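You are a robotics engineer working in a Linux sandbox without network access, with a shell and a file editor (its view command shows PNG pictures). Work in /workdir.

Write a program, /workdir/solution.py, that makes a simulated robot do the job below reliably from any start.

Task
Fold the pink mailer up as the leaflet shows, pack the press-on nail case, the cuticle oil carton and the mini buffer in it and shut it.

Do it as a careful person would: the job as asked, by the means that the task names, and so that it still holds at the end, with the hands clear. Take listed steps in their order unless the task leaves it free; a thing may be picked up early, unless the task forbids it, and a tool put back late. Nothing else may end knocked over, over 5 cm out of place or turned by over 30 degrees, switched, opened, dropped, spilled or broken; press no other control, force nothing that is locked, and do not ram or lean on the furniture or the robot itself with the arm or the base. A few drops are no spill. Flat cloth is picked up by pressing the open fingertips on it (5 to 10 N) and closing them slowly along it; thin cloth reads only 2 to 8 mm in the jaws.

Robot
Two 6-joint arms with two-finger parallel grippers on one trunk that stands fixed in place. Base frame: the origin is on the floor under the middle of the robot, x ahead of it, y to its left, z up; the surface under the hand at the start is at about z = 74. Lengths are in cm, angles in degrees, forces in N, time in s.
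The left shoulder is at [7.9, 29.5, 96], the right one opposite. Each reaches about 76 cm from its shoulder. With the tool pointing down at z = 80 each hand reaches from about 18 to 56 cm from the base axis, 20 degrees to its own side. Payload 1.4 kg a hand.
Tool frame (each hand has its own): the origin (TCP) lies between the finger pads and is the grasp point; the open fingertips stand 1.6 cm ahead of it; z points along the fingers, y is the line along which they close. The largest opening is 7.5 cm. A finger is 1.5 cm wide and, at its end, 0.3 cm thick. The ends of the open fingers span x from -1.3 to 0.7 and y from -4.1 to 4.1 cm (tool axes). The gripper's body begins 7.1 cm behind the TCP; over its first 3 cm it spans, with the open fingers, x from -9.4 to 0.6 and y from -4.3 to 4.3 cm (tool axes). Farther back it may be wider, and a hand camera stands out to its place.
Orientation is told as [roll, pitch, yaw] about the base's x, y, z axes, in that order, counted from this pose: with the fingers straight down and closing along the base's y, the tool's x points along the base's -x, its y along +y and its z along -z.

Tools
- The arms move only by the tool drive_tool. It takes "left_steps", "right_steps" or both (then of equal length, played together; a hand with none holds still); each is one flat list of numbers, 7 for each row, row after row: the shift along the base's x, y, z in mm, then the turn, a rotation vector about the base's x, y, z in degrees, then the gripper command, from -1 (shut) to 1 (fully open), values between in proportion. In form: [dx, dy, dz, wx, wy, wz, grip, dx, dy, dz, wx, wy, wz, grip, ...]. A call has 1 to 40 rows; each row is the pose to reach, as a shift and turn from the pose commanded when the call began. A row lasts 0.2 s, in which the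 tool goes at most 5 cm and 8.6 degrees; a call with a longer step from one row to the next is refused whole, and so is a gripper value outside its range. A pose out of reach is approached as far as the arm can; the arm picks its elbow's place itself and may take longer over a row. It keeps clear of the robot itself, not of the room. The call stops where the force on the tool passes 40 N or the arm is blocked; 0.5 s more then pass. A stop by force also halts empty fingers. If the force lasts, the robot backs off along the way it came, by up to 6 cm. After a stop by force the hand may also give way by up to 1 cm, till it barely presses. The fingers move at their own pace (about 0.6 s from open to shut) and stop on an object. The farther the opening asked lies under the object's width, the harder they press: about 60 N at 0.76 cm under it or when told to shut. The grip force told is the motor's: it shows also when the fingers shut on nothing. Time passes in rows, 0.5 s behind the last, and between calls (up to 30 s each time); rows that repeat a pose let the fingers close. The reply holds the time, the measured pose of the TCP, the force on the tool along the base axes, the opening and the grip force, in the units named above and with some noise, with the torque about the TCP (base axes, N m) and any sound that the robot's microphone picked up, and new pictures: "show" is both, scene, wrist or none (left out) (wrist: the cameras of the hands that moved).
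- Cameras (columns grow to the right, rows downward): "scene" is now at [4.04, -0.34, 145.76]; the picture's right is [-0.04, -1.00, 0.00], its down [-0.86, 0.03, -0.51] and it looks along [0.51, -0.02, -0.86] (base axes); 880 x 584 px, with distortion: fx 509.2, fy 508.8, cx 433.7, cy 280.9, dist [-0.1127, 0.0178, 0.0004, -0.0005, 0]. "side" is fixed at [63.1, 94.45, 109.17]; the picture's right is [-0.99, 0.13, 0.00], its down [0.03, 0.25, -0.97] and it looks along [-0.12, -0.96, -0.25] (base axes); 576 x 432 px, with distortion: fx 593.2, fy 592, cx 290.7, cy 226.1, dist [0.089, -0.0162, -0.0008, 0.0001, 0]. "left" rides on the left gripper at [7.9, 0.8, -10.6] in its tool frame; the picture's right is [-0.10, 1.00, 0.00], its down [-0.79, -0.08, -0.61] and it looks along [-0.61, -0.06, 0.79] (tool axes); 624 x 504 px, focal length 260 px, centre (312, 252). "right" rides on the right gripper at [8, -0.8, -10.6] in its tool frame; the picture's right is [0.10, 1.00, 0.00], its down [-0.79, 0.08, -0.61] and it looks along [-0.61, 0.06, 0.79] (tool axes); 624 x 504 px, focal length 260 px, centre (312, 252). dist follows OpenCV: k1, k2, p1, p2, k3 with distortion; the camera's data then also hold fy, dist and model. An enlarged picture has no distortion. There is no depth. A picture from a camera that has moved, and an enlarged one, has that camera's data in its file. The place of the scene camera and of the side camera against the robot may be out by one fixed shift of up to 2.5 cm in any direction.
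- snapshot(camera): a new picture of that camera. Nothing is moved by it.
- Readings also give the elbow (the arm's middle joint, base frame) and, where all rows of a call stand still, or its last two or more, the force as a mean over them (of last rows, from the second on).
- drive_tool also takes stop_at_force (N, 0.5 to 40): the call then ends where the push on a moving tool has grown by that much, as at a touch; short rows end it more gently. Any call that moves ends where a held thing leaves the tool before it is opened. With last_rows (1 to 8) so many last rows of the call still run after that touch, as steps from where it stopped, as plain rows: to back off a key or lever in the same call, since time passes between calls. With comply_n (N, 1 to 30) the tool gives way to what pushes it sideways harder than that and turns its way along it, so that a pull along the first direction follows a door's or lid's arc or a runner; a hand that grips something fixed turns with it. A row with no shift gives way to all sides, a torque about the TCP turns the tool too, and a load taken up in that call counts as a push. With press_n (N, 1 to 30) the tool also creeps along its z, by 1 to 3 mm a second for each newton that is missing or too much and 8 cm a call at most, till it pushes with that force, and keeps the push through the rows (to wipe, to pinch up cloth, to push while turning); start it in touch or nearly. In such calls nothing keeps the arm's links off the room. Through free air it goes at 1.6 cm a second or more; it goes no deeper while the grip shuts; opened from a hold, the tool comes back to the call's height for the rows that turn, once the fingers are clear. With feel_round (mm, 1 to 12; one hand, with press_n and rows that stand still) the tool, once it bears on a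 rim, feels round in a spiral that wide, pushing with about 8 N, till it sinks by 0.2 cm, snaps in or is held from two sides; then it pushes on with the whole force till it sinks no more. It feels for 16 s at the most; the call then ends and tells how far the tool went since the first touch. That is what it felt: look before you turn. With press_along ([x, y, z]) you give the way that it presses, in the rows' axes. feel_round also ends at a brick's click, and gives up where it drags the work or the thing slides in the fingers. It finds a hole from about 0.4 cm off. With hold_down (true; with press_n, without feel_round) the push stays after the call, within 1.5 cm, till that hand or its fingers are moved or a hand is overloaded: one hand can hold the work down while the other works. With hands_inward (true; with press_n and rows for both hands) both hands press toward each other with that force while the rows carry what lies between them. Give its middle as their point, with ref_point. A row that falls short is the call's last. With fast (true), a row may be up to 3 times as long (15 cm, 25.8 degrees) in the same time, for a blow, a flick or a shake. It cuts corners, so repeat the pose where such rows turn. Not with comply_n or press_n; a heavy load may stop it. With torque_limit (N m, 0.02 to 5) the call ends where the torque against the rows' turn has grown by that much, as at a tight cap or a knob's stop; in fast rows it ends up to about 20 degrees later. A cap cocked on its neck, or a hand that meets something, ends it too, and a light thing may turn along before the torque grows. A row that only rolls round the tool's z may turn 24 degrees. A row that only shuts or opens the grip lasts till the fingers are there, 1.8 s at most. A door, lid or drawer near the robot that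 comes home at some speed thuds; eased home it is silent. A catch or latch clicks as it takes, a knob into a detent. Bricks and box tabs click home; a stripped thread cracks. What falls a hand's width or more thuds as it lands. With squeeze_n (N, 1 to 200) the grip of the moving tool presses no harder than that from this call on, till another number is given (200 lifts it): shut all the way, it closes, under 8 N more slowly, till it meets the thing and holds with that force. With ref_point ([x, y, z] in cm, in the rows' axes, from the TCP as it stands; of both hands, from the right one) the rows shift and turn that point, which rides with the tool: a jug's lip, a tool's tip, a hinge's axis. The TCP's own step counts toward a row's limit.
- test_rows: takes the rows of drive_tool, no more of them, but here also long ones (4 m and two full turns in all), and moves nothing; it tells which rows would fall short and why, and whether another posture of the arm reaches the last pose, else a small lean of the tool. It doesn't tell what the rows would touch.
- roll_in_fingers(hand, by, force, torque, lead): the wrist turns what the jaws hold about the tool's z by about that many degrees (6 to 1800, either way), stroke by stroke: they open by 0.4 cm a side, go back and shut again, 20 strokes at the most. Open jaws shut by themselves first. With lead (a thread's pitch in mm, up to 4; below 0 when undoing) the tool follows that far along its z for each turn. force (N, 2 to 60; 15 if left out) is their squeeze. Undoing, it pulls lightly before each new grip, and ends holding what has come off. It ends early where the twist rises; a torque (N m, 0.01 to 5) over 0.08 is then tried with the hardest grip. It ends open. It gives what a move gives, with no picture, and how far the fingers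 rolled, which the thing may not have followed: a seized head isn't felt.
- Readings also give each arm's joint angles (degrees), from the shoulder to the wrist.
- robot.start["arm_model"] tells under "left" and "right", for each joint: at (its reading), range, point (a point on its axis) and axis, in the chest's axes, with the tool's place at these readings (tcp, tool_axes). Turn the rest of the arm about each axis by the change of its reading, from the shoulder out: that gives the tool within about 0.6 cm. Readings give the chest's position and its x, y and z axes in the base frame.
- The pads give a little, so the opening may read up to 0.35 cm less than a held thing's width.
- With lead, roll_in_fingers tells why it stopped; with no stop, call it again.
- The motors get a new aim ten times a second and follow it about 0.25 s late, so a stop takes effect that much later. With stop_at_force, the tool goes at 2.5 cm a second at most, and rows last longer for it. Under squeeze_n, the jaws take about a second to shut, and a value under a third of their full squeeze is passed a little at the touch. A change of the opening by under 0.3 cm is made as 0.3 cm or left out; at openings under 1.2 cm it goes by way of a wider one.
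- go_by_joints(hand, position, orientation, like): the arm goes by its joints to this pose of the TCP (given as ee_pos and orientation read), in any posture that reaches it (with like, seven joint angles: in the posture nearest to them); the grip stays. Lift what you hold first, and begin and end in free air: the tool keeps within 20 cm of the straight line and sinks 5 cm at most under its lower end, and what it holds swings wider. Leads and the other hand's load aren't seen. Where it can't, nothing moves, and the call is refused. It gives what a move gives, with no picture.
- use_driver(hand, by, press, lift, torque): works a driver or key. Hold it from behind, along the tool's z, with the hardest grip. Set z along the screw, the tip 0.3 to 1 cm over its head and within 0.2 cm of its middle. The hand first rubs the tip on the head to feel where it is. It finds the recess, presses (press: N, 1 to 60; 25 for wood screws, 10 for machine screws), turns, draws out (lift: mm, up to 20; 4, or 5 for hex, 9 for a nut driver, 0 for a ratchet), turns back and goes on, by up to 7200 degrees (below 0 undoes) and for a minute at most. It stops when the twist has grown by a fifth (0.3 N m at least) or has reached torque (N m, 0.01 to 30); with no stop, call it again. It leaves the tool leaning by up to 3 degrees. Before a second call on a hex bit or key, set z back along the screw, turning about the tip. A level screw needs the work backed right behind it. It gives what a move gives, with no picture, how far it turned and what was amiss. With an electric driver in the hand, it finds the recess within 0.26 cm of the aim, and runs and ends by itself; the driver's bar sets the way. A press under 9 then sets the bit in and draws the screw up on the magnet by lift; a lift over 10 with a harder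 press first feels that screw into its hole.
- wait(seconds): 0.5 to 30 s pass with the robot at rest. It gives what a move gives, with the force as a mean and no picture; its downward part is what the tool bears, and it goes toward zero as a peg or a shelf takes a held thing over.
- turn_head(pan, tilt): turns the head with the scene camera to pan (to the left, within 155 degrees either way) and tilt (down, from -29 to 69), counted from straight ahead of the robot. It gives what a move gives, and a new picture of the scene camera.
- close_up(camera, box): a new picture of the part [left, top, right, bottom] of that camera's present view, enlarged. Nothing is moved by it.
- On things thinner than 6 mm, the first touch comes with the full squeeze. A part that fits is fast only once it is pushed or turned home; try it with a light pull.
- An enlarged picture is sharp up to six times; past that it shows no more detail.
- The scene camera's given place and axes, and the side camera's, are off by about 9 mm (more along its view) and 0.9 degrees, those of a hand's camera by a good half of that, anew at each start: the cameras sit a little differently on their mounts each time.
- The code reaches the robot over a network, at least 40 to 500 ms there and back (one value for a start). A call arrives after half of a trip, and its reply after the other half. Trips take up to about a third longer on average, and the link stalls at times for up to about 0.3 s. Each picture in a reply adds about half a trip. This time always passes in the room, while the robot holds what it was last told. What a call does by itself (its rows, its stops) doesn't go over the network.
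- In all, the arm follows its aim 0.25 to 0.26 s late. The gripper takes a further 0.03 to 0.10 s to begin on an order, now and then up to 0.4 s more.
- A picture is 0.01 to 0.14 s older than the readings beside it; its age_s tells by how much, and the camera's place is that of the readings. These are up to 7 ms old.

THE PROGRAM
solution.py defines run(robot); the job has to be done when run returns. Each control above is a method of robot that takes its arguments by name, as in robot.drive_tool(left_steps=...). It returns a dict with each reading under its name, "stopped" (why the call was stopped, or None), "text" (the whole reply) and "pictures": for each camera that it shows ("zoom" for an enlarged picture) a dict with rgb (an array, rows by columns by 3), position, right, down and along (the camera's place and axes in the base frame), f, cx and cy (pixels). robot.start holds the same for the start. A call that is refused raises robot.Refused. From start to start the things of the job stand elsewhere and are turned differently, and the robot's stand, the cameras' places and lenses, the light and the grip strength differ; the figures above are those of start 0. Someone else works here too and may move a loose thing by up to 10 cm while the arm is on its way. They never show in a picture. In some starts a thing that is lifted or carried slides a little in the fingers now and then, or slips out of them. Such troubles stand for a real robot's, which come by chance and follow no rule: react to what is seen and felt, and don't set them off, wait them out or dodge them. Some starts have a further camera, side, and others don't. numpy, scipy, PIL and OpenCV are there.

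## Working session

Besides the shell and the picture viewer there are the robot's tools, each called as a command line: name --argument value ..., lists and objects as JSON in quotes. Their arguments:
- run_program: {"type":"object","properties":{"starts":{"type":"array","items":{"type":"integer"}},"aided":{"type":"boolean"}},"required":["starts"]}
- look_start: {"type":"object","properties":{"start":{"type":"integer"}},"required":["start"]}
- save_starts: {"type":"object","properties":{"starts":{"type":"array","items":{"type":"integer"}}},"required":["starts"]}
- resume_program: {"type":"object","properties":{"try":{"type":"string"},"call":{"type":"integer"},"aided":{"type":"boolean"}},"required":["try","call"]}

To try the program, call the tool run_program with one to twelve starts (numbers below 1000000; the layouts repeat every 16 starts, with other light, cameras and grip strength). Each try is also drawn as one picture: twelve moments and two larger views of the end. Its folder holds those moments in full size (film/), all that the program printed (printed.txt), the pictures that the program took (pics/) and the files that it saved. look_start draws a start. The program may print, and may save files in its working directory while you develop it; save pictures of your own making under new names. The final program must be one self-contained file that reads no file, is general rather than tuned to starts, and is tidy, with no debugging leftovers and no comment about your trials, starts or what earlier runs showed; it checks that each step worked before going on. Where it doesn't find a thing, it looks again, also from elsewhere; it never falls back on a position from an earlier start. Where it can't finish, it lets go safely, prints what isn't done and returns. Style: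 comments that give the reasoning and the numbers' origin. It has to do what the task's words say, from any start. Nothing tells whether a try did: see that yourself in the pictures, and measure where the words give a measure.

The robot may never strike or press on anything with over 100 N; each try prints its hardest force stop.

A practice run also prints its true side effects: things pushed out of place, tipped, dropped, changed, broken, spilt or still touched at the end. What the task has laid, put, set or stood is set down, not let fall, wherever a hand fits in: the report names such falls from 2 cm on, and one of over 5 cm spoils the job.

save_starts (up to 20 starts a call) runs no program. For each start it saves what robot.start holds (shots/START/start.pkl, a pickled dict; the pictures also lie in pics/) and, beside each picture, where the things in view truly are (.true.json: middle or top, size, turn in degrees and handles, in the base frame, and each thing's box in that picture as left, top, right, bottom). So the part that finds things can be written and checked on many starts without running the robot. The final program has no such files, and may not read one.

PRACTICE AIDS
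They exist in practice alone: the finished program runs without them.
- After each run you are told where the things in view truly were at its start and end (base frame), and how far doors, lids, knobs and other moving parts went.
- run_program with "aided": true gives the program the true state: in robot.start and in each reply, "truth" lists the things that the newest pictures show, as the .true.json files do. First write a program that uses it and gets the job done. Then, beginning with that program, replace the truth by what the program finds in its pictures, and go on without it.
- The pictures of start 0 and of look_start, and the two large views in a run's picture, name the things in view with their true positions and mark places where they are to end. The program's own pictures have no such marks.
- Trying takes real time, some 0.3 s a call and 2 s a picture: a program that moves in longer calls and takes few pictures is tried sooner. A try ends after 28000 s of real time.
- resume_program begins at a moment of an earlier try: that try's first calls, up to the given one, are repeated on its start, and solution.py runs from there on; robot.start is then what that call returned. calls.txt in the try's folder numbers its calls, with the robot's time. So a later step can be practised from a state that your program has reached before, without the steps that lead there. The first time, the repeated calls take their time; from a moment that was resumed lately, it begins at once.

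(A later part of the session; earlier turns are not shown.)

```bash
cd /workdir; cat src/g_plan.py src/h_ways.py
```

```text
# ---------------------------------------------------------------- planning

ROOMY = 2.5                                      # more clearance than this is no better
CHEST = vec(-50, -50, 78.5), vec(17.1, 50, 86.4)  # the plate under the arms, and the centimetre round it that the robot guards
PARKED = {name: fk(name, vec(-25, 0, 75, 68, 90, 0)) for name in HANDS}  # high at the sides, out of the head's view
# A hand is steered by its fingertips, so a gap counts for more there than at the wrist. They may touch what they work on.
WORTH = np.r_[np.interp(BALLS[:, 2], (-8, 1.6), (1, 3)), np.ones(9)]
BULK = np.flatnonzero(np.r_[(BALLS[:, 3] > 1) | (BALLS[:, 2] > 1), np.ones(9)])  # the balls that can meet the other arm
AT_WORK = np.r_[np.where(BALLS[:, 2] > -3, 9, 0), np.zeros(9)]
PINCHING = np.where(np.arange(len(WORTH)) < FINGER_BALLS, 9, 0)


def ball_gaps(X, r, Y, s):
    """The least gap between each set of balls X[i] and the balls Y."""
    squares = dot(X, X)[..., None] + dot(Y, Y) - 2 * X @ Y.T
    return (np.sqrt(np.maximum(squares, 0)) - s - r[:, None]).min((-1, -2))


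def worry(room):
    """The cost of a clearance. Added up, these costs keep one narrow place from excusing another."""
    return 3 * np.exp(-np.clip(room, -9, 9) / 1.5)


def brace(steps):
    """A hand that presses the mailer down also pushes against half of the other's level push, or it would be dragged along."""
    return -0.5 * np.reshape([step.push + 0 * step.p for step in steps[2:]], (-1, 3)).mean(0) * (1, 1, 0)


class Space:
    """Where an arm may be: inside its limits, and clear of robot, table, mailer and whatever else stands there."""

    def __init__(self):
        self.table, self.things, self.loads = None, {}, {}
        self.skew = {name: np.eye(3) for name in HANDS}

    def commanded(self, hand, P, R, push):
        """The joint angles that the robot is asked for. It is these that it keeps in range and clear of itself."""
        q = ik(hand, P, self.skew[hand].T @ R)[0]
        return q + give(hand, q, push + 0 * P)

    def bulk(self, hand, P, R, jaws, push):
        X, r, _ = body(hand, *fk(hand, self.commanded(hand, P, R, push)), jaws)
        return np.float32(X[:, BULK]), np.float32(r[BULK])

    def reach(self, hand, P, R, push=ZERO):
        """The room to the joints' limits, 5 degrees to the centimetre."""
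        room = (ik(hand, P, self.skew[hand].T @ R)[1] - 3) / 5
        if push.any():
            q = self.commanded(hand, P, R, 1.2 * push)
            room = np.minimum(room, np.minimum(q - RANGES[:, 0], RANGES[:, 1] - q).min(-1) / 5 + 1.5)
        return room

    def gap(self, X, mailer, way=None):
        """How far points are from the table, the mailer and the low things. Panels that lie flat are part of the table."""
        gaps = {name: mailer.gap(name, X) for name in PANELS if mailer.outline(name)[:, 2].max() > TABLE + 0.7}
        gaps.update({name: thing.gap(X) for name, thing in self.things.items()}, table=X[..., 2] - TABLE)
        return np.min([gap + (way.allowance(name) if way else 0) for name, gap in gaps.items()], 0)

    def room(self, hand, P, R, jaws, mailer, way=None, other=None):
        """The clearance of poses in cm."""
        X, r, _ = body(hand, P, R, jaws)
        near, far = self.gap(X, mailer, way), np.minimum(box_gap(X, *CHEST), self.table.gap(X))
        room = np.minimum(np.minimum((near - r) * WORTH, far - r).min(-1), self.reach(hand, P, R))
        if hand in self.loads:
            room = np.minimum(room, 1.5 * self.gap(P[:, None] + self.loads[hand] @ np.swapaxes(R, -1, -2), mailer).min(-1))
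        return room if other is None else np.minimum(room, ball_gaps(X, r, *other) - 1)

    def standing_room(self, mailer):
        """How far the mailer is from other things, and its base from the table's edge."""
        X = mailer.rims()
        gaps = [self.table.map.read(self.table.free, X), self.table.map.read(self.table.inside, mailer.outline('base')) + 4.5, box_gap(X, *CHEST)]
        return min(gap.min() for gap in gaps + [thing.gap(X) for thing in self.things.values()])

    def rate(self, hand, steps, way, other=None):
        """The least clearance along the steps for each of the choices that they hold."""
        room = np.minimum(np.min([self.reach(hand, step.p, step.R, step.push) for step in steps], 0), ROOMY)
        for step in steps:
            i = np.flatnonzero(room > -0.5)
            room[i] = np.minimum(room[i], self.room(hand, step.p[i], step.R[i], step.jaws, step.mailer, way, other))
            if step.push.any():
                X, r = self.bulk(hand, step.p[i], step.R[i], step.jaws, (1.2 * step.push + 0 * step.p)[i])
                room[i] = np.minimum(room[i], (box_gap(X, *CHEST) - r).min(-1) - 0.3)
        return room

    def route(self, hand, start, goal, jaws, mailer, other):
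        """Poses that lead from one pose to another through free air, and their least clearance."""
        def lifted(pose, rise, back):
            p, R = pose
            return [(p + rise * k * (UP * (1 - back) - R[:, 2] * back), R) for k in (.25, .5, .75, 1)]
        lifts = [(0, 0), (4, 0), (4, 1), (9, 0), (9, 1)]
        vias = list(product((0, 6, 13, 22), (0, 0.35, 0.75)))
        parked, best = ik(hand, *PARKED[hand])[0], None
        for first, last, (rise, inward) in sorted(product(lifts, lifts, vias), key=lambda c: c[0][0] + c[1][0] + c[2][0] + 25 * c[2][1]):
            up, down = lifted(start, *first), lifted(goal, *last)[::-1]
            a, b = ik(hand, *up[-1])[0], ik(hand, *down[0])[0]
            p, R = fk(hand, (a + b) / 2 * (1 - inward) + parked * inward)
            via, k = ik(hand, p + rise * UP, R)[0], np.linspace(0, 1, 2 + int(np.abs(b - a).max() / 7 + rise / 2 + 10 * inward))[:, None]
            poses = up + list(zip(*fk(hand, a + (b - a) * k + 4 * k * (1 - k) * (via - (a + b) / 2)))) + down + [goal]
            P, R = map(np.array, zip(*poses))
            room = self.room(hand, P, R, jaws, mailer, None, other)
            # The ends are as close to things as the work needs; from there the clearance has to grow.
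            wanted = np.min([np.full(len(P), 2.0)] + [room[i] + 0.3 * norm(P - P[i]) for i in (0, -1)], 0)
            lack = (wanted - room).max() + max(0.0, min(room[0], 0) - room.min())
            if best is None or lack < best[0] - 0.1:
                best = lack, poses, room.min() - min(room[0], 0)
            if best[0] < 0.25:
                break
        return best[1:]


def turns(out, leans, tilts, twists):
    """Tool axes in the mailer's frame, and a cost: leaning toward out and along the crease, closing along out."""
    out = vec(*out, 0)
    lean, tilt, twist = vec(list(product(leans, tilts, twists))).T
    along = np.cross(UP, out)
    R = spin(np.outer(lean, along)) @ spin(np.outer(tilt, out)) @ spin(np.outer(twist, UP)) @ axes(-UP, along)
    return R, np.abs(lean - leans[0]) / 80 + np.abs(tilt) / 80 + np.abs(wrap(twist, 180)) / 200


def leaning(leans, headings=8, rolls=12):
    """Tool axes that lean by these angles in every direction and are rolled every way, and their leans."""
    lean, heading, roll = vec([c for c in product(leans, np.arange(headings) * 360 / headings, np.arange(rolls) * 360 / rolls)
                               if c[0] or not c[1]]).T
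    return spin(arm_plane(heading)[0] * lean[:, None]) @ spin(np.outer(roll, UP)) @ axes(-UP, vec(1, 0, 0)), lean


class Way:
    """A piece of work and the ways to do it. steps(mailer, turn, spot) gives its poses, for one choice or for many."""

    def __init__(self, steps, turned, spots, touching=(), pinched=None, cost=0.0):
        self.steps, self.touching, self.pinched = steps, touching, pinched
        self.turn, self.cost = np.repeat(turned[0], len(spots), 0), np.repeat(turned[1], len(spots)) + cost
        self.spot = np.tile(vec(spots), (len(turned[0]), 1))

    def allowance(self, name):
        return PINCHING if name == self.pinched else AT_WORK * (name in self.touching)


class Plan:
    """One way, the hand that takes it, and the other hand's hold."""

    def __init__(self, way, i, hand, hold, room, score):
        self.way, self.i, self.hand, self.hold, self.room, self.score = way, i, hand, hold, room, score

    def steps(self, mailer):
        return list(self.way.steps(mailer, self.way.turn[self.i], self.way.spot[self.i]))


def alone(space, mailer, way, hand, other, like=None):
    """The best way for one hand beside the balls of the other arm, with the tool turned much like a given one."""
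    steps = list(way.steps(mailer, way.turn, way.spot))
    room = space.rate(hand, steps, way, other)
    score = -worry(room) - way.cost - (0 if like is None else norm(rotvec(steps[0].R @ like.T)) / 60)
    i = np.argmax(np.where(room > 0, score, room - 99))
    return Plan(way, i, hand, None, room[i], score[i])


def hold_options(space, mailer, holds, hand, states, held):
    """The holds that have room in all these states of the mailer, cheapest first: cost, room, way, number, pose, jaws and push."""
    options = []
    for hold in holds:
        first, second, *_, last = hold.steps(mailer, hold.turn, hold.spot)
        room = space.rate(hand, [first, second] + [last._replace(mailer=state) for state in states], hold)
        cost = hold.cost + worry(room) - 0.8 * (np.arange(len(room)) == held.i if held and held.way is hold and held.hand == hand else 0)
        options += [(cost[j], room[j], hold, j, last.p[j], last.R[j], last.jaws, last.push) for j in np.flatnonzero(room > -0.5)]
    return sorted(options, key=lambda option: option[0])[:400]


def choose(space, mailer, ways, holds, held=None):
    """The best pair of a way to work and a hold for the other hand. held is a hold that a hand has already."""
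    best = None

    def beats(cost):
        return -cost > (best.score + 0.03 if best else -99)
    for way, hand in product(ways, HANDS):
        steps = list(way.steps(mailer, way.turn, way.spot))
        room = space.rate(hand, steps, way)
        cost = way.cost + worry(room)
        order = [i for i in np.argsort(cost)[:25] if room[i] > -0.5 and beats(cost[i])]
        if order and not holds:
            best = Plan(way, order[0], hand, None, room[order[0]], -cost[order[0]])
        options = order and hold_options(space, mailer, holds, OTHER[hand], [steps[k].mailer for k in (0, len(steps) // 2, -1)], held)
        if not options:
            continue
        costs, rooms, kinds, numbers, P, R, jaws, pushes = map(np.array, zip(*options))
        # The arms have to stay apart both as they are and as they are commanded.
        holder = [space.bulk(OTHER[hand], P, R, jaws, led * (pushes + brace(steps) * (pushes[:, 2:] < -15))) for led in (0, 1)]
        for i in order:
            j = np.flatnonzero(beats(costs + cost[i] + worry(4)))
            if len(j):
                *poses, push = map(np.array, zip(*[(step.p[i], step.R[i], step.jaws, (step.push + 0 * step.p)[i]) for step in steps]))
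                gaps = np.min([ball_gaps(Y[j], r, space.bulk(hand, *poses, led * push)[0].reshape(-1, 3), np.tile(r, len(steps))) - 1.2 - 0.8 * led
                               for led, (Y, r) in enumerate(holder)], 0)
                total = cost[i] + costs[j] + worry(np.minimum(gaps, 4))
                k = np.argmin(total)
                if beats(total[k]):
                    hold = Plan(kinds[j[k]], numbers[j[k]], OTHER[hand], None, rooms[j[k]], 0)
                    best = Plan(way, i, hand, hold, min(room[i], hold.room, gaps[k]), -total[k])
    return best


# ---------------------------------------------------------------- ways to handle card

SWEEP_JAWS = 3.5
ROCK = 16
SLANTS = (0, -15, 15, -30, 30, -45, 45)
GRIP_OF_TABLE = 0.65  # friction of card on the table, from the force while dragging
# Places on the free edges for a finger, clear of the thumb notch and of the tabs.
EDGE = {'front': [(u, -12.2) for u in (-4, 4)],
        **{'inner' + side: [(s * 22.85, 0)] for side, s in SIGN.items()},
        **{'wing' + side: [(s * 14, 19)] for side, s in SIGN.items()}}


def press_on(spots, force=22, path=(), tray=None, jaws=0):
    """Fingertips stand on the mailer's base or in the tray, to hold it or to drag it along a path. Open, they can turn it too."""
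    def steps(mailer, turn, spot):
        def pose(thing):
            R = thing.R @ turn
            return thing.centre + spot @ thing.R[:, :2].T + (TRAY_FLOOR if tray else CARD) * UP - R[..., 2] * TIP + corner_drop(R), R
        p, R = pose(tray or mailer)
        yield Step(p + (6 if tray else 4) * UP, R, jaws, ZERO, mailer)
        yield Step(p + UP, R, jaws, ZERO, mailer)
        yield Step(p, R, jaws, -force * UP, mailer)
        for before, state in zip(path, path[1:]):
            drag = GRIP_OF_TABLE * unit(pose(state)[0] - pose(before)[0])
            yield Step(*pose(state), jaws, force * (drag - UP), mailer if tray else state)
    R, lean = leaning((0, 15, 30, 45) if tray else (0, 11, 22, 32), 12 if jaws else 8)
    level = np.abs(R[:, 2, 1]) * jaws < 0.1
    return Way(steps, (R[level], 0.7 * (lean[level] / 32) ** 2), spots, ('table', TRAY) if tray else ('table',))


def rock_back():
    """Shut fingertips press on the raised lid. The mailer rocks about its back crease, and what lay flat leaves the table."""
    def steps(mailer, turn, spot):
        R, rocked = mailer.R @ turn, mailer.but(base=ROCK)
        offset = corner_drop(R) - R[..., 2] * TIP
        yield Step(mailer.on('lid', spot, CARD / 2) + offset + 3 * UP, R, 0, ZERO, mailer)
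        yield Step(mailer.on('lid', spot, CARD / 2) + offset, R, 0, ZERO, mailer)
        yield Step(rocked.on('lid', spot, CARD / 2) + offset, R, 0, ZERO, rocked)
    R, lean = leaning((0, 11, 22, 32))
    return Way(steps, (R, lean / 100), [(0, 19), (0, 16.5)], ('lid',))


def flip_up(name, force):
    """The outer finger's pad slides against a flat edge, bears hard on it, and carries it up by friction."""
    def steps(mailer, turn, spot):
        R, out = mailer.R @ turn, mailer.crease(name)[1]
        offset = corner_drop(R) - fingertip(R, WIDE, out) - CARD / 2 * UP
        p = mailer.on(name, spot) * (1, 1, 0) + (TABLE + CARD / 2) * UP + offset
        yield Step(p + out + 4 * UP, R, WIDE, ZERO, mailer)
        yield Step(p + out + 0.8 * UP, R, WIDE, ZERO, mailer)
        yield Step(p + out, R, WIDE, -5 * UP, mailer)
        yield Step(p, R, WIDE, -5 * UP - force * out, mailer)
        for angle, share in ((16, 1), (30, 1), (45, 0.8), (60, 0.4)):
            state = mailer.but(**{name: angle})
            yield Step(state.on(name, spot) + offset, R, WIDE, -share * force * out, state)
    # The least lean that keeps the inner finger off the card: the edge slips sooner with more.
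    return Way(steps, turns(PANELS[name][2], (6.5,), (0, -12, 12, -24, 24, -34, 34), (0, 180)), EDGE[name], ('table', name))


def bearing(mailer, name, spot, R, depth, jaws):
    """Where the TCP is when the outer finger bears on a panel's outer face, so far in from its free edge.
< truncated lines 263-316 >
...ut, 1.9 * along - 0.15 * out)
            jaws = 0 if slope < 130 else min(WIDE, dot(state.crease(top)[0] - state.on(inner, (SIGN[side] * 21, 0)), out) + np.interp(fold, (100, 150), (3, 0.6)))
            p = tip - fingertip(R, jaws, -out)
            if k == 0:
                start = p + (2.5 * out if slope < 110 else 1.5 * UP)
                yield Step(start + 4 * UP, R, jaws, ZERO, mailer)
                yield Step(start, R, jaws, ZERO, mailer)
            yield Step(p, R, jaws, face * crease_torque(11, fold / 2) / 4.2 * (fold < 120), state)
        # The tabs only reach their slots when the fingers squeeze close to them.
        state = mailer.but(**{outer: 90, top: 90, inner: 90})
        yield Step(state.on(outer, (SIGN[side] * 11.3, 0) + v * (0, 1), 0.35) - TIP * R[..., 2], R, 2.6, ZERO, state)
    return Way(steps, turns(PANELS[outer][2], (0,), (0, -15, 15, -28, 28), (0, 180)), EDGE[inner], ('table', outer, top, inner, 'fear' + side, 'bear' + side))


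def swing_in(name, bend):
    """Shut fingers reach down beside an upright ear and push it round its crease."""
    (s, _), (_, t) = PANELS[name][2], PANELS[PANELS[name][0]][2]

    def steps(mailer, turn, spot):
        R, rest = mailer.R @ turn, mailer.angle[name]
        for k, angle in enumerate(np.linspace(rest - 18, bend, 3 + int((bend - rest) / 20))):
            state = mailer.but(**{name: angle})
            p, face = state.on(name, spot) - TIP * R[..., 2], state.across(name)[1]
            # The fingers widen upward, so it may be the ear's top edge that meets them first.
            outside, over = state.beside(name, p[..., None, :] + BALLS[:FINGER_BALLS, :3] @ np.swapaxes(R, -1, -2))
            p = p - face * np.where(outside < 0, over + BALLS[:FINGER_BALLS, 3] + CARD / 2, 0).max(-1)[..., None]
            if k == 0:
                yield Step(p + 5 * UP, R, 0, ZERO, mailer)
            yield Step(p, R, 0, crease_torque(5.65, max(angle, rest), rest) / 3.8 * face, state if k else mailer)
    R, lean = leaning((0, 12, 24, 36, 48))
    heel = atan2(t * R[:, 1, 0], -s * R[:, 0, 0])
    keep = np.abs(heel + 15) < 80
    spots = [(s * 12.8, 19.3)] if 'wing' in name else [(s * 13.5, t * 8.9), (s * 14, t * 9.4)]
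    return Way(steps, (R[keep], (lean / 40 + np.abs(heel + 15) / 120)[keep]), spots, (name,))


def pinch(mailer, name, turn, spot):
    """The pose of a hand whose fingertips reach to a spot of a panel; turn is given in the panel's frame."""
    R = mailer.frame(name)[0] @ turn
    return mailer.on(name, spot, 0.35 * name.startswith('outer')) - TIP * R[..., 2], R


def in_plane(out, slants):
    """Tool axes, in a panel's frame, that come over its edge on one side and close on its faces, and their cost."""
    out = vec(*out, 0)
    slant, side = vec(list(product(slants, (1, -1)))).T
    return spin(np.outer(slant, UP)) @ axes(-out + 0 * side[:, None], np.outer(side, np.cross(UP, out))), np.abs(slant) / 100


def take_wall(name, spots, path=()):
    """An upright wall is pinched from above, to keep it and the mailer in place or to slide them along a path."""
    def steps(mailer, turn, spot):
        # A crease that is bent a little farther springs back, but one that is opened stays open.
        mailer = mailer.but(**{name: np.clip(92, mailer.angle[name], mailer.angle[name] + 8 * (name in HANDLES))})
        p, R = pinch(mailer, name, turn, spot)
        yield Step(p - 6 * R[..., 2], R, 3, ZERO, mailer)
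        yield Step(p, R, 3, ZERO, mailer)
        yield Step(p, R, 0, ZERO, mailer)
        for state in path:
            state = mailer.moved(state.centre, state.yaw)
            yield Step(*pinch(state, name, turn, spot), 0, -2 * UP, state)
    layers = [layer + name[-1] for layer in ('top', 'inner', 'fear', 'bear') if name.startswith('outer')]
    return Way(steps, in_plane(PANELS[name][2], SLANTS), spots, layers, name)


def take_ear(side):
    """A back ear is pinched and set upright together with its wall, which also holds the mailer."""
    name = 'bear' + side

    def steps(mailer, turn, spot):
        mailer = mailer.but(**{name: mailer.angle[name] + 4})
        p, R = pinch(mailer, name, turn, spot)
        yield Step(p - 5 * R[..., 2], R, 2.6, ZERO, mailer)
        yield Step(p, R, 2.6, ZERO, mailer)
        for k in (0, 0.5, 1):
            state = mailer.but(back=(1 - k) * mailer.angle['back'] + k * 90)
            yield Step(*pinch(state, name, turn, spot), 0, -10 * k * UP, state)
    return Way(steps, in_plane((0, 1), range(-42, 43, 6)), [(SIGN[side] * u, 8.3) for u in (12.4, 13, 13.6)], ('fear' + side,), name)


def carry(name, out, slants, spots, goals, askew=0):
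    """A panel is pinched and taken through goals, each a few angles of the creases that it hangs on."""
    def steps(mailer, turn, spot):
        before, mailer = mailer, mailer.but(**{name: mailer.angle[name] + askew})
        p, R = pinch(mailer, name, turn, spot)
        yield Step(p - 5.5 * R[..., 2], R, 4.5 + abs(askew) / 10, ZERO, before)
        yield Step(p, R, 4.5 + abs(askew) / 10, ZERO, before)
        yield Step(p, R, 0, ZERO, mailer)
        for goal in goals:
            for k in (1 / 3, 1 / 2, 1):
                mailer = mailer.but(**{n: (1 - k) * mailer.angle[n] + k * a for n, a in goal.items()})
                yield Step(*pinch(mailer, name, turn, spot), 0, ZERO, mailer)
    return Way(steps, in_plane(out, slants), spots, pinched=name)


def hem(name):
    """Open jaws slide over a rim of the lid. One finger lays the flap over, and then they squeeze the fold flat."""
    out = vec(PANELS[name][2])

    def steps(mailer, turn, spot):
        R, rest = mailer.frame('lid')[0] @ turn, mailer.angle[name]
        for away, over, jaws, flap in ((4.8, 0.5, 5, rest), (2.3, 0.5, 5, rest), (-1, 0.5, 5, 112), (-1.7, 1.2, 3.6, 122), (-3, 1.2, 3.2, 137),
                                       (-3.1, 0.3, 0, 172), (-2.7, 2.7, WIDE, 96), (3.3, 2.7, WIDE, 96)):
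            push = -5 * mailer.crease(name)[1] * (away < 0 < jaws < WIDE)
            yield Step(mailer.on('lid', spot + away * out, over) - TIP * R[..., 2], R, jaws, push, mailer.but(**{name: flap}))
    spots = [(u, 23.6) for u in (-3, 0, 3)] if name == 'tuck' else [(8.73 * out[0], 18.5)]
    return Way(steps, in_plane(out, SLANTS), spots, (name, 'lid'))


def press_top(side, force):
    """Shut fingertips stand on a finished side wall."""
    def steps(mailer, turn, spot):
        R = mailer.R @ turn
        p = mailer.on('base', spot, 6.3 + CARD / 2) - R[..., 2] * TIP + corner_drop(R)
        yield Step(p + 3 * UP, R, 0, ZERO, mailer)
        yield Step(p + UP, R, 0, ZERO, mailer)
        yield Step(p, R, 0, -force * UP, mailer)
    return Way(steps, turns((SIGN[side], 0), (0, 15), (0, -15, 15, -30, 30), range(0, 360, 30)), [(SIGN[side] * 9.47, 0)],
               [layer + side for layer in ('outer', 'top', 'inner', 'fear', 'bear', 'wing')])


def astride(state, turn, lean, jaws, depth, force):
    """Jaws astride the ridge between lid and tuck flap, with the rear fingertip on the lid so far from that ridge."""
    R = rot(-state.u, lean) @ state.R @ turn
    return Step(state.on('lid', (0, 23.6 - depth), -CARD / 2) - fingertip(R, jaws, state.v), R, jaws, force * state.across('lid')[1], state)


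def tuck_in():
    """One finger lowers the lid, and the other keeps the tuck flap bent so that it passes inside the front wall."""
    def steps(mailer, turn, spot):
        rest = mailer.angle['lid']
        for k, lid in enumerate(np.linspace(rest, max(rest, 45), 5)):
            lean, tuck = np.interp(lid, (-30, 45), (42, 0)), mailer.angle['tuck'] + 3 * k
            # By the law of sines, both fingertips touch at this depth.
            scale = 4.4 / cos(lid + lean)
            step = astride(mailer.but(lid=lid, tuck=tuck), turn, lean, scale * sin(tuck) + CARD, scale * sin(tuck + lid + lean - 90), min(k, 2))
            if k == 0:
                yield step._replace(p=step.p - 6 * step.R[..., 2])
                yield step._replace(p=step.p - 2 * step.R[..., 2])
            yield step
        # From here on the fingertips stick where they are: the jaws' opening sets the flap, and the tool turns with the lid.
        on_flap, on_lid = np.reshape(spot, (-1, 2))[0]
        along, across = on_lid + on_flap * cos(122), on_flap * sin(122)
        for lid in (48, 56, 63, 69):
            yield astride(mailer.but(lid=lid, tuck=126), turn, 90 - lid - atan2(across, along), np.hypot(along, across) + CARD, on_lid, 3)
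        for lid, lean, force in ((76, -16, 3), (82, -5, 4), (91, 6, 8)):
            yield astride(mailer.but(lid=lid, tuck=178 - lid), turn, lean, on_lid + 0.6, on_lid, force)
    return Way(steps, turns((0, 1), (0,), (0, -15, 15, -28, 28), (0, 180)), [(4.4, 5.2)], ('tuck', 'lid', 'front'))


def z_fold(bend, wing, lid):
    """The right wing, pinched, carries the lid's crease round the back wall's arc while the lid keeps its slope.

    A pinch slips at about 0.8 N m, so it is as near to that crease as the wing's shape allows.
    """
    def steps(mailer, turn, spot):
        p, R = pinch(mailer, 'wingR', turn, spot)
        yield Step(p - 5.5 * R[..., 2], R, 3.5, ZERO, mailer)
        yield Step(p, R, 3.5, ZERO, mailer)
        rest, first = mailer.angle['back'], mailer.angle['back'] + mailer.angle['lid']
        for back in np.linspace(rest, bend, 8):
            slope = np.interp(back, (rest, bend), (first, lid))
            state = mailer.but(back=back, lid=slope - back, wingR=np.interp(back, (rest, rest + 30), (mailer.angle['wingR'], wing)))
            force = (crease_torque(19, back, rest) + crease_torque(17.5, max(back - slope, 0))) / 6.3
            yield Step(*pinch(state, 'wingR', turn, spot), 0, force * state.across('back')[1], state)
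    return Way(steps, in_plane((1, 0), SLANTS), [(9.9, 15)], ('lid', 'table'), 'wingR', abs(wing - 92) / 60 + abs(lid - 40) / 60)


def pick_and_put(thing, goals=()):
    """Goods are taken by their long sides and set down at one of the goals, each a place and a turn in the mailer."""
    width, wide = thing.size[1], min(WIDE, thing.size[1] + 2.8)

    def steps(mailer, turn, spot):
        def pose(centre, Q, lean, jaws):
            R = Q @ spin(lean[..., None] * vec(1, 0, 0)) @ turn
            return centre + (0.25 + np.abs(R[..., 2:, 1]) * jaws / 2) * UP + corner_drop(R) - TIP * R[..., 2], R
        p, R = pose(thing.centre, thing.R, spot[..., 0], wide)
        yield Step(p + 7 * UP, R, wide, ZERO, mailer)
        yield Step(p + 2.5 * UP, R, wide, ZERO, mailer)
        yield Step(p, R, wide, ZERO, mailer)
        yield Step(*pose(thing.centre, thing.R, spot[..., 0], width), width, ZERO, mailer)
        if goals:
            p, R = pose(mailer.on('base', spot[..., 2:4], CARD / 2), mailer.R @ spin(spot[..., 4:] * UP), spot[..., 1], width)
            yield Step(p + 7.7 * UP, R, width, ZERO, mailer)
            yield Step(p + 3 * UP, R, width + 0.9, ZERO, mailer)
            yield Step(p, R, width + 0.9, ZERO, mailer)
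    # Jaws that lean across the thing still have to meet both its sides: one may be 0.9 cm higher than the other.
    most = atan2(0.9, width)
    spots = vec([(a, b, *goal) for a, b, goal in product((0, -most, most), (0, -8, 8), goals or [()])])
    turned = turns((0, 1), (0,), (0, -15, 15, -30, 30), (0, 180))
    cost = np.tile(np.abs(spots[:, 0]) / most * 0.7 + np.abs(spots[:, 1]) / 50, len(turned[0]))
    return Way(steps, turned, spots, ('table', TRAY, thing.name), cost=cost)


HANDLES = {'wingR': [(10.6, 18.5)], 'wingL': [(-10.6, 18.5)], 'front': [(u, -8.6) for u in (-6.5, -4, 4, 6.5)]}
ON_LID = {side: press_on(list(product(s * vec(-5, -1, 3), (10, 15, 19)))) for side, s in SIGN.items()}
BY_BACK = press_on(list(product((0, 2, 4, 6), (-2,))))
BY_FRONT = press_on(list(product((-3, 0, 3), (0, 2.5))), 17)
AT_SIDE = {side: take_wall('outer' + side, [(s * 12.6, v) for v in (-2, 0, 2)]) for side, s in SIGN.items()}
AT_FRONT = take_wall('front', HANDLES['front'])
AT_EAR = {side: take_ear(side) for side in SIGN}
Z_FOLDS = [z_fold(140, wing, lid) for wing in (94, 80) for lid in (24, 38)]
BEND_TUCK = carry('tuck', (0, 1), SLANTS, [(u, 25.6) for u in (-4, 0, 4)], [{'lid': -85, 'tuck': 140}, {'lid': -55, 'tuck': 78}], 25)


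# ---------------------------------------------------------------- where to work

def apart(mailer, pose):
    """How far the mailer is from a pose; 4 degrees count as a centimetre."""
    return norm(np.r_[mailer.centre[:2] - pose[:2], wrap(mailer.yaw - pose[2]) / 4])


def handles(mailer):
    """The panels by which the mailer can be slid and turned."""
    return ['front'] if mailer.angle['front'] > 55 else [name for name in ('wingR', 'wingL') if mailer.angle[name] > 55]


def best_stand(space, mailer, home, works, inertia=0.5):
    """A score and a pose near home with room for all works; each is the angles that it starts from, its ways and its holds."""
    def score(state, bonus, floor):
        bonus, room = bonus - 0.035 * apart(state, home), enough
        for k, (angles, ways, holds) in enumerate(works):
            if room + bonus > floor:
                plan = choose(space, state.but(**angles), ways, holds)
                room = min(room, plan.room if plan else -2)
                if room + bonus <= floor:
                    works.insert(0, works.pop(k))
        return room + bonus - 2 * (room < 0.2)
    works, enough = list(works), 1.3
    best = score(mailer, inertia, -np.inf), mailer
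    states = [mailer.moved(vec(home[:2]) + shift, home[2] + turn) for shift in product(range(-15, 16, 3), repeat=2) for turn in range(-40, 41, 10)]
    free = (state for state in sorted(states, key=lambda state: apart(state, home)) if space.standing_room(state) > 1)
    for state in islice(free, 80):
        best = max(best, (score(state, 0, best[0]), state), key=lambda pair: pair[0])
    return best


def plan_slide(space, mailer, goal):
    """The grip that slides the mailer toward a goal, or as far as one grip reaches, on a curve that touches nothing."""
    def curve(x, y, hurry):
        k = np.linspace(0, 1, 9)
        bulge, turn = 4 * k * (1 - k), wrap(goal.yaw - mailer.yaw)
        return list(map(mailer.moved, mailer.centre + np.outer(k, goal.centre - mailer.centre) + np.outer(bulge, (x, y, 0)), mailer.yaw + (k + hurry * bulge) * turn))

    def merit(shape):
        return sum(min(space.standing_room(state), 1.5) for state in curve(*shape)[1:-1]) - norm(shape) / 10
    path = curve(*max(product((0, -3, 3, -7, 7), (0, -3, 3, -7, 7), (0, -.25, .25)), key=merit))
    for n in (9, 7, 5, 3):
        ways = [take_wall(name, HANDLES[name], path[:n]) for name in handles(mailer)]
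        force, jaws = (22, WIDE) if abs(wrap(goal.yaw - mailer.yaw)) > 5 else (12, 0)
        plan = choose(space, mailer, ways or [press_on(list(product((-5, 0, 5), (-3, 3, 9))), force, path[:n], jaws=jaws)], [])
        if plan and plan.room > 0.4:
            return plan
    raise Failed('no hand can slide the mailer to where there is room')
```

```bash
cd /workdir; sed -n 58,122p src/h_ways.py
```

```text
def bearing(mailer, name, spot, R, depth, jaws):
    """Where the TCP is when the outer finger bears on a panel's outer face, so far in from its free edge.

    While the panel is flatter than the finger, it is the edge that lies on the finger.
    """
    edge, out = mailer.on(name, spot, -CARD / 2), mailer.crease(name)[1]
    along, face = mailer.across(name)
    finger = -R[..., 2]
    return edge - depth * np.where(dot(finger, face)[..., None] > 0, finger, along) - fingertip(R, jaws, out)


def sweep_over(name, bend, length, rest, cost=0.0):
    """The outer finger goes under a raised panel, leaning, and comes upright as it pushes the panel round its level crease.

    Upright, it keeps its height however the load makes the soft wrist lag.
    """
    def steps(mailer, turn, spot):
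        rest, (crease, out, up) = mailer.angle[name], mailer.crease(name)
        jaws = SWEEP_JAWS if rest > 5 else WIDE
        mailer = mailer if rest > 5 else mailer.but(**{name: 17})
        width = dot(mailer.on(name, spot) - crease, mailer.across(name)[0])[..., None]

        def turned(angle):
            return rot(np.cross(up, out), np.interp(angle, (35, 80), (27, 0))) @ mailer.R @ turn
        R = turned(rest)
        bite = np.clip((mailer.on(name, spot)[..., 2:] - TABLE - 0.3 - corner_drop(R)[..., 2:]) / -R[..., 2:, 2], 0, 1.8)
        p, down = bearing(mailer, name, spot, R, bite, jaws), 4 * (bite < 1.8)
        yield Step(p + 2 * out + 4 * UP, R, jaws, ZERO, mailer)
        yield Step(p + 2 * out, R, jaws, -down * UP, mailer)
        yield Step(p + 0.1 * UP, R, jaws, -6 * out * (rest > 5), mailer)
        for angle in [a for a in (25, 45, 65, 85, 110, 132, 152) if mailer.angle[name] + 7 < a < bend - 10] + [bend]:
            state, depth = mailer.but(**{name: angle}), np.interp(angle, (110, 132), (2, 1.4))
            along, face = state.across(name)
            # A flat edge stays on the finger by friction, which takes a push toward the crease.
            push = face * crease_torque(length, angle, rest) / (width - depth * (angle > 80)) - along * np.interp(angle, (35, 80), (6, 0))
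            yield Step(bearing(state, name, spot, turned(angle), depth, SWEEP_JAWS), turned(angle), SWEEP_JAWS, push, state)
    # Under a low edge there is no room for a slanting fingertip.
    tilts, twists = ((0, -15, 15), (0, 180)) if rest < 20 else ((0, -18, 18, -32, 32), (0, 180, 20, -20, 160, 200))
    return Way(steps, turns(PANELS[name][2], (6, 15, -3), tilts, twists), EDGE[name], ('table', name), cost=cost)


def roll_over(side):
    """The inner finger carries a side flap up and over; the outer one comes down behind the outer wall and backs it."""
    outer, top, inner = (name + side for name in ('outer', 'top', 'inner'))

    def steps(mailer, turn, spot):
        out, mailer, rest = mailer.crease(outer)[1], mailer.but(back=90), (mailer.angle[outer], mailer.angle[top] + mailer.angle[inner])
        # Angles of the outer wall and of the two creases of its top together, as equally stiff creases share a push.
        stages = np.clip([(6, 10), (25, 25), (45, 42), (68, 58), (84, 75), (88, 100), (90, 125), (90, 150)], np.minimum(rest, (90, 125)), None)
        for k, (wall, fold) in enumerate(np.unique(stages, axis=0)):
            state, slope = mailer.but(**{outer: wall, top: fold / 2, inner: fold / 2}), wall + fold
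            R = rot(np.cross(UP, out), np.interp(slope, (50, 125), (34, 0))) @ mailer.R @ turn
            # It ends off the middle, so that the finger's heel is clear of the walls.
            v = np.interp(slope, (16, 160), (0, 2)) * turn[..., 1, :1]
            edge, (along, face) = state.on(inner, spot + v * (0, 1), -CARD / 2), state.across(inner)
            tip = edge - np.where(dot(R[..., 2], face)[..., None] < 0, -(2.0 if k == 0 else 2.8) * R[..., 2] - 0.6 * out, 1.9 * along - 0.15 * out)
            jaws = 0 if slope < 130 else min(WIDE, dot(state.crease(top)[0] - state.on(inner, (SIGN[side] * 21, 0)), out) + np.interp(fold, (100, 150), (3, 0.6)))
            p = tip - fingertip(R, jaws, -out)
            if k == 0:
                start = p + (2.5 * out if slope < 110 else 1.5 * UP)
                yield Step(start + 4 * UP, R, jaws, ZERO, mailer)
                yield Step(start, R, jaws, ZERO, mailer)
            yield Step(p, R, jaws, face * crease_torque(11, fold / 2) / 4.2 * (fold < 120), state)
```

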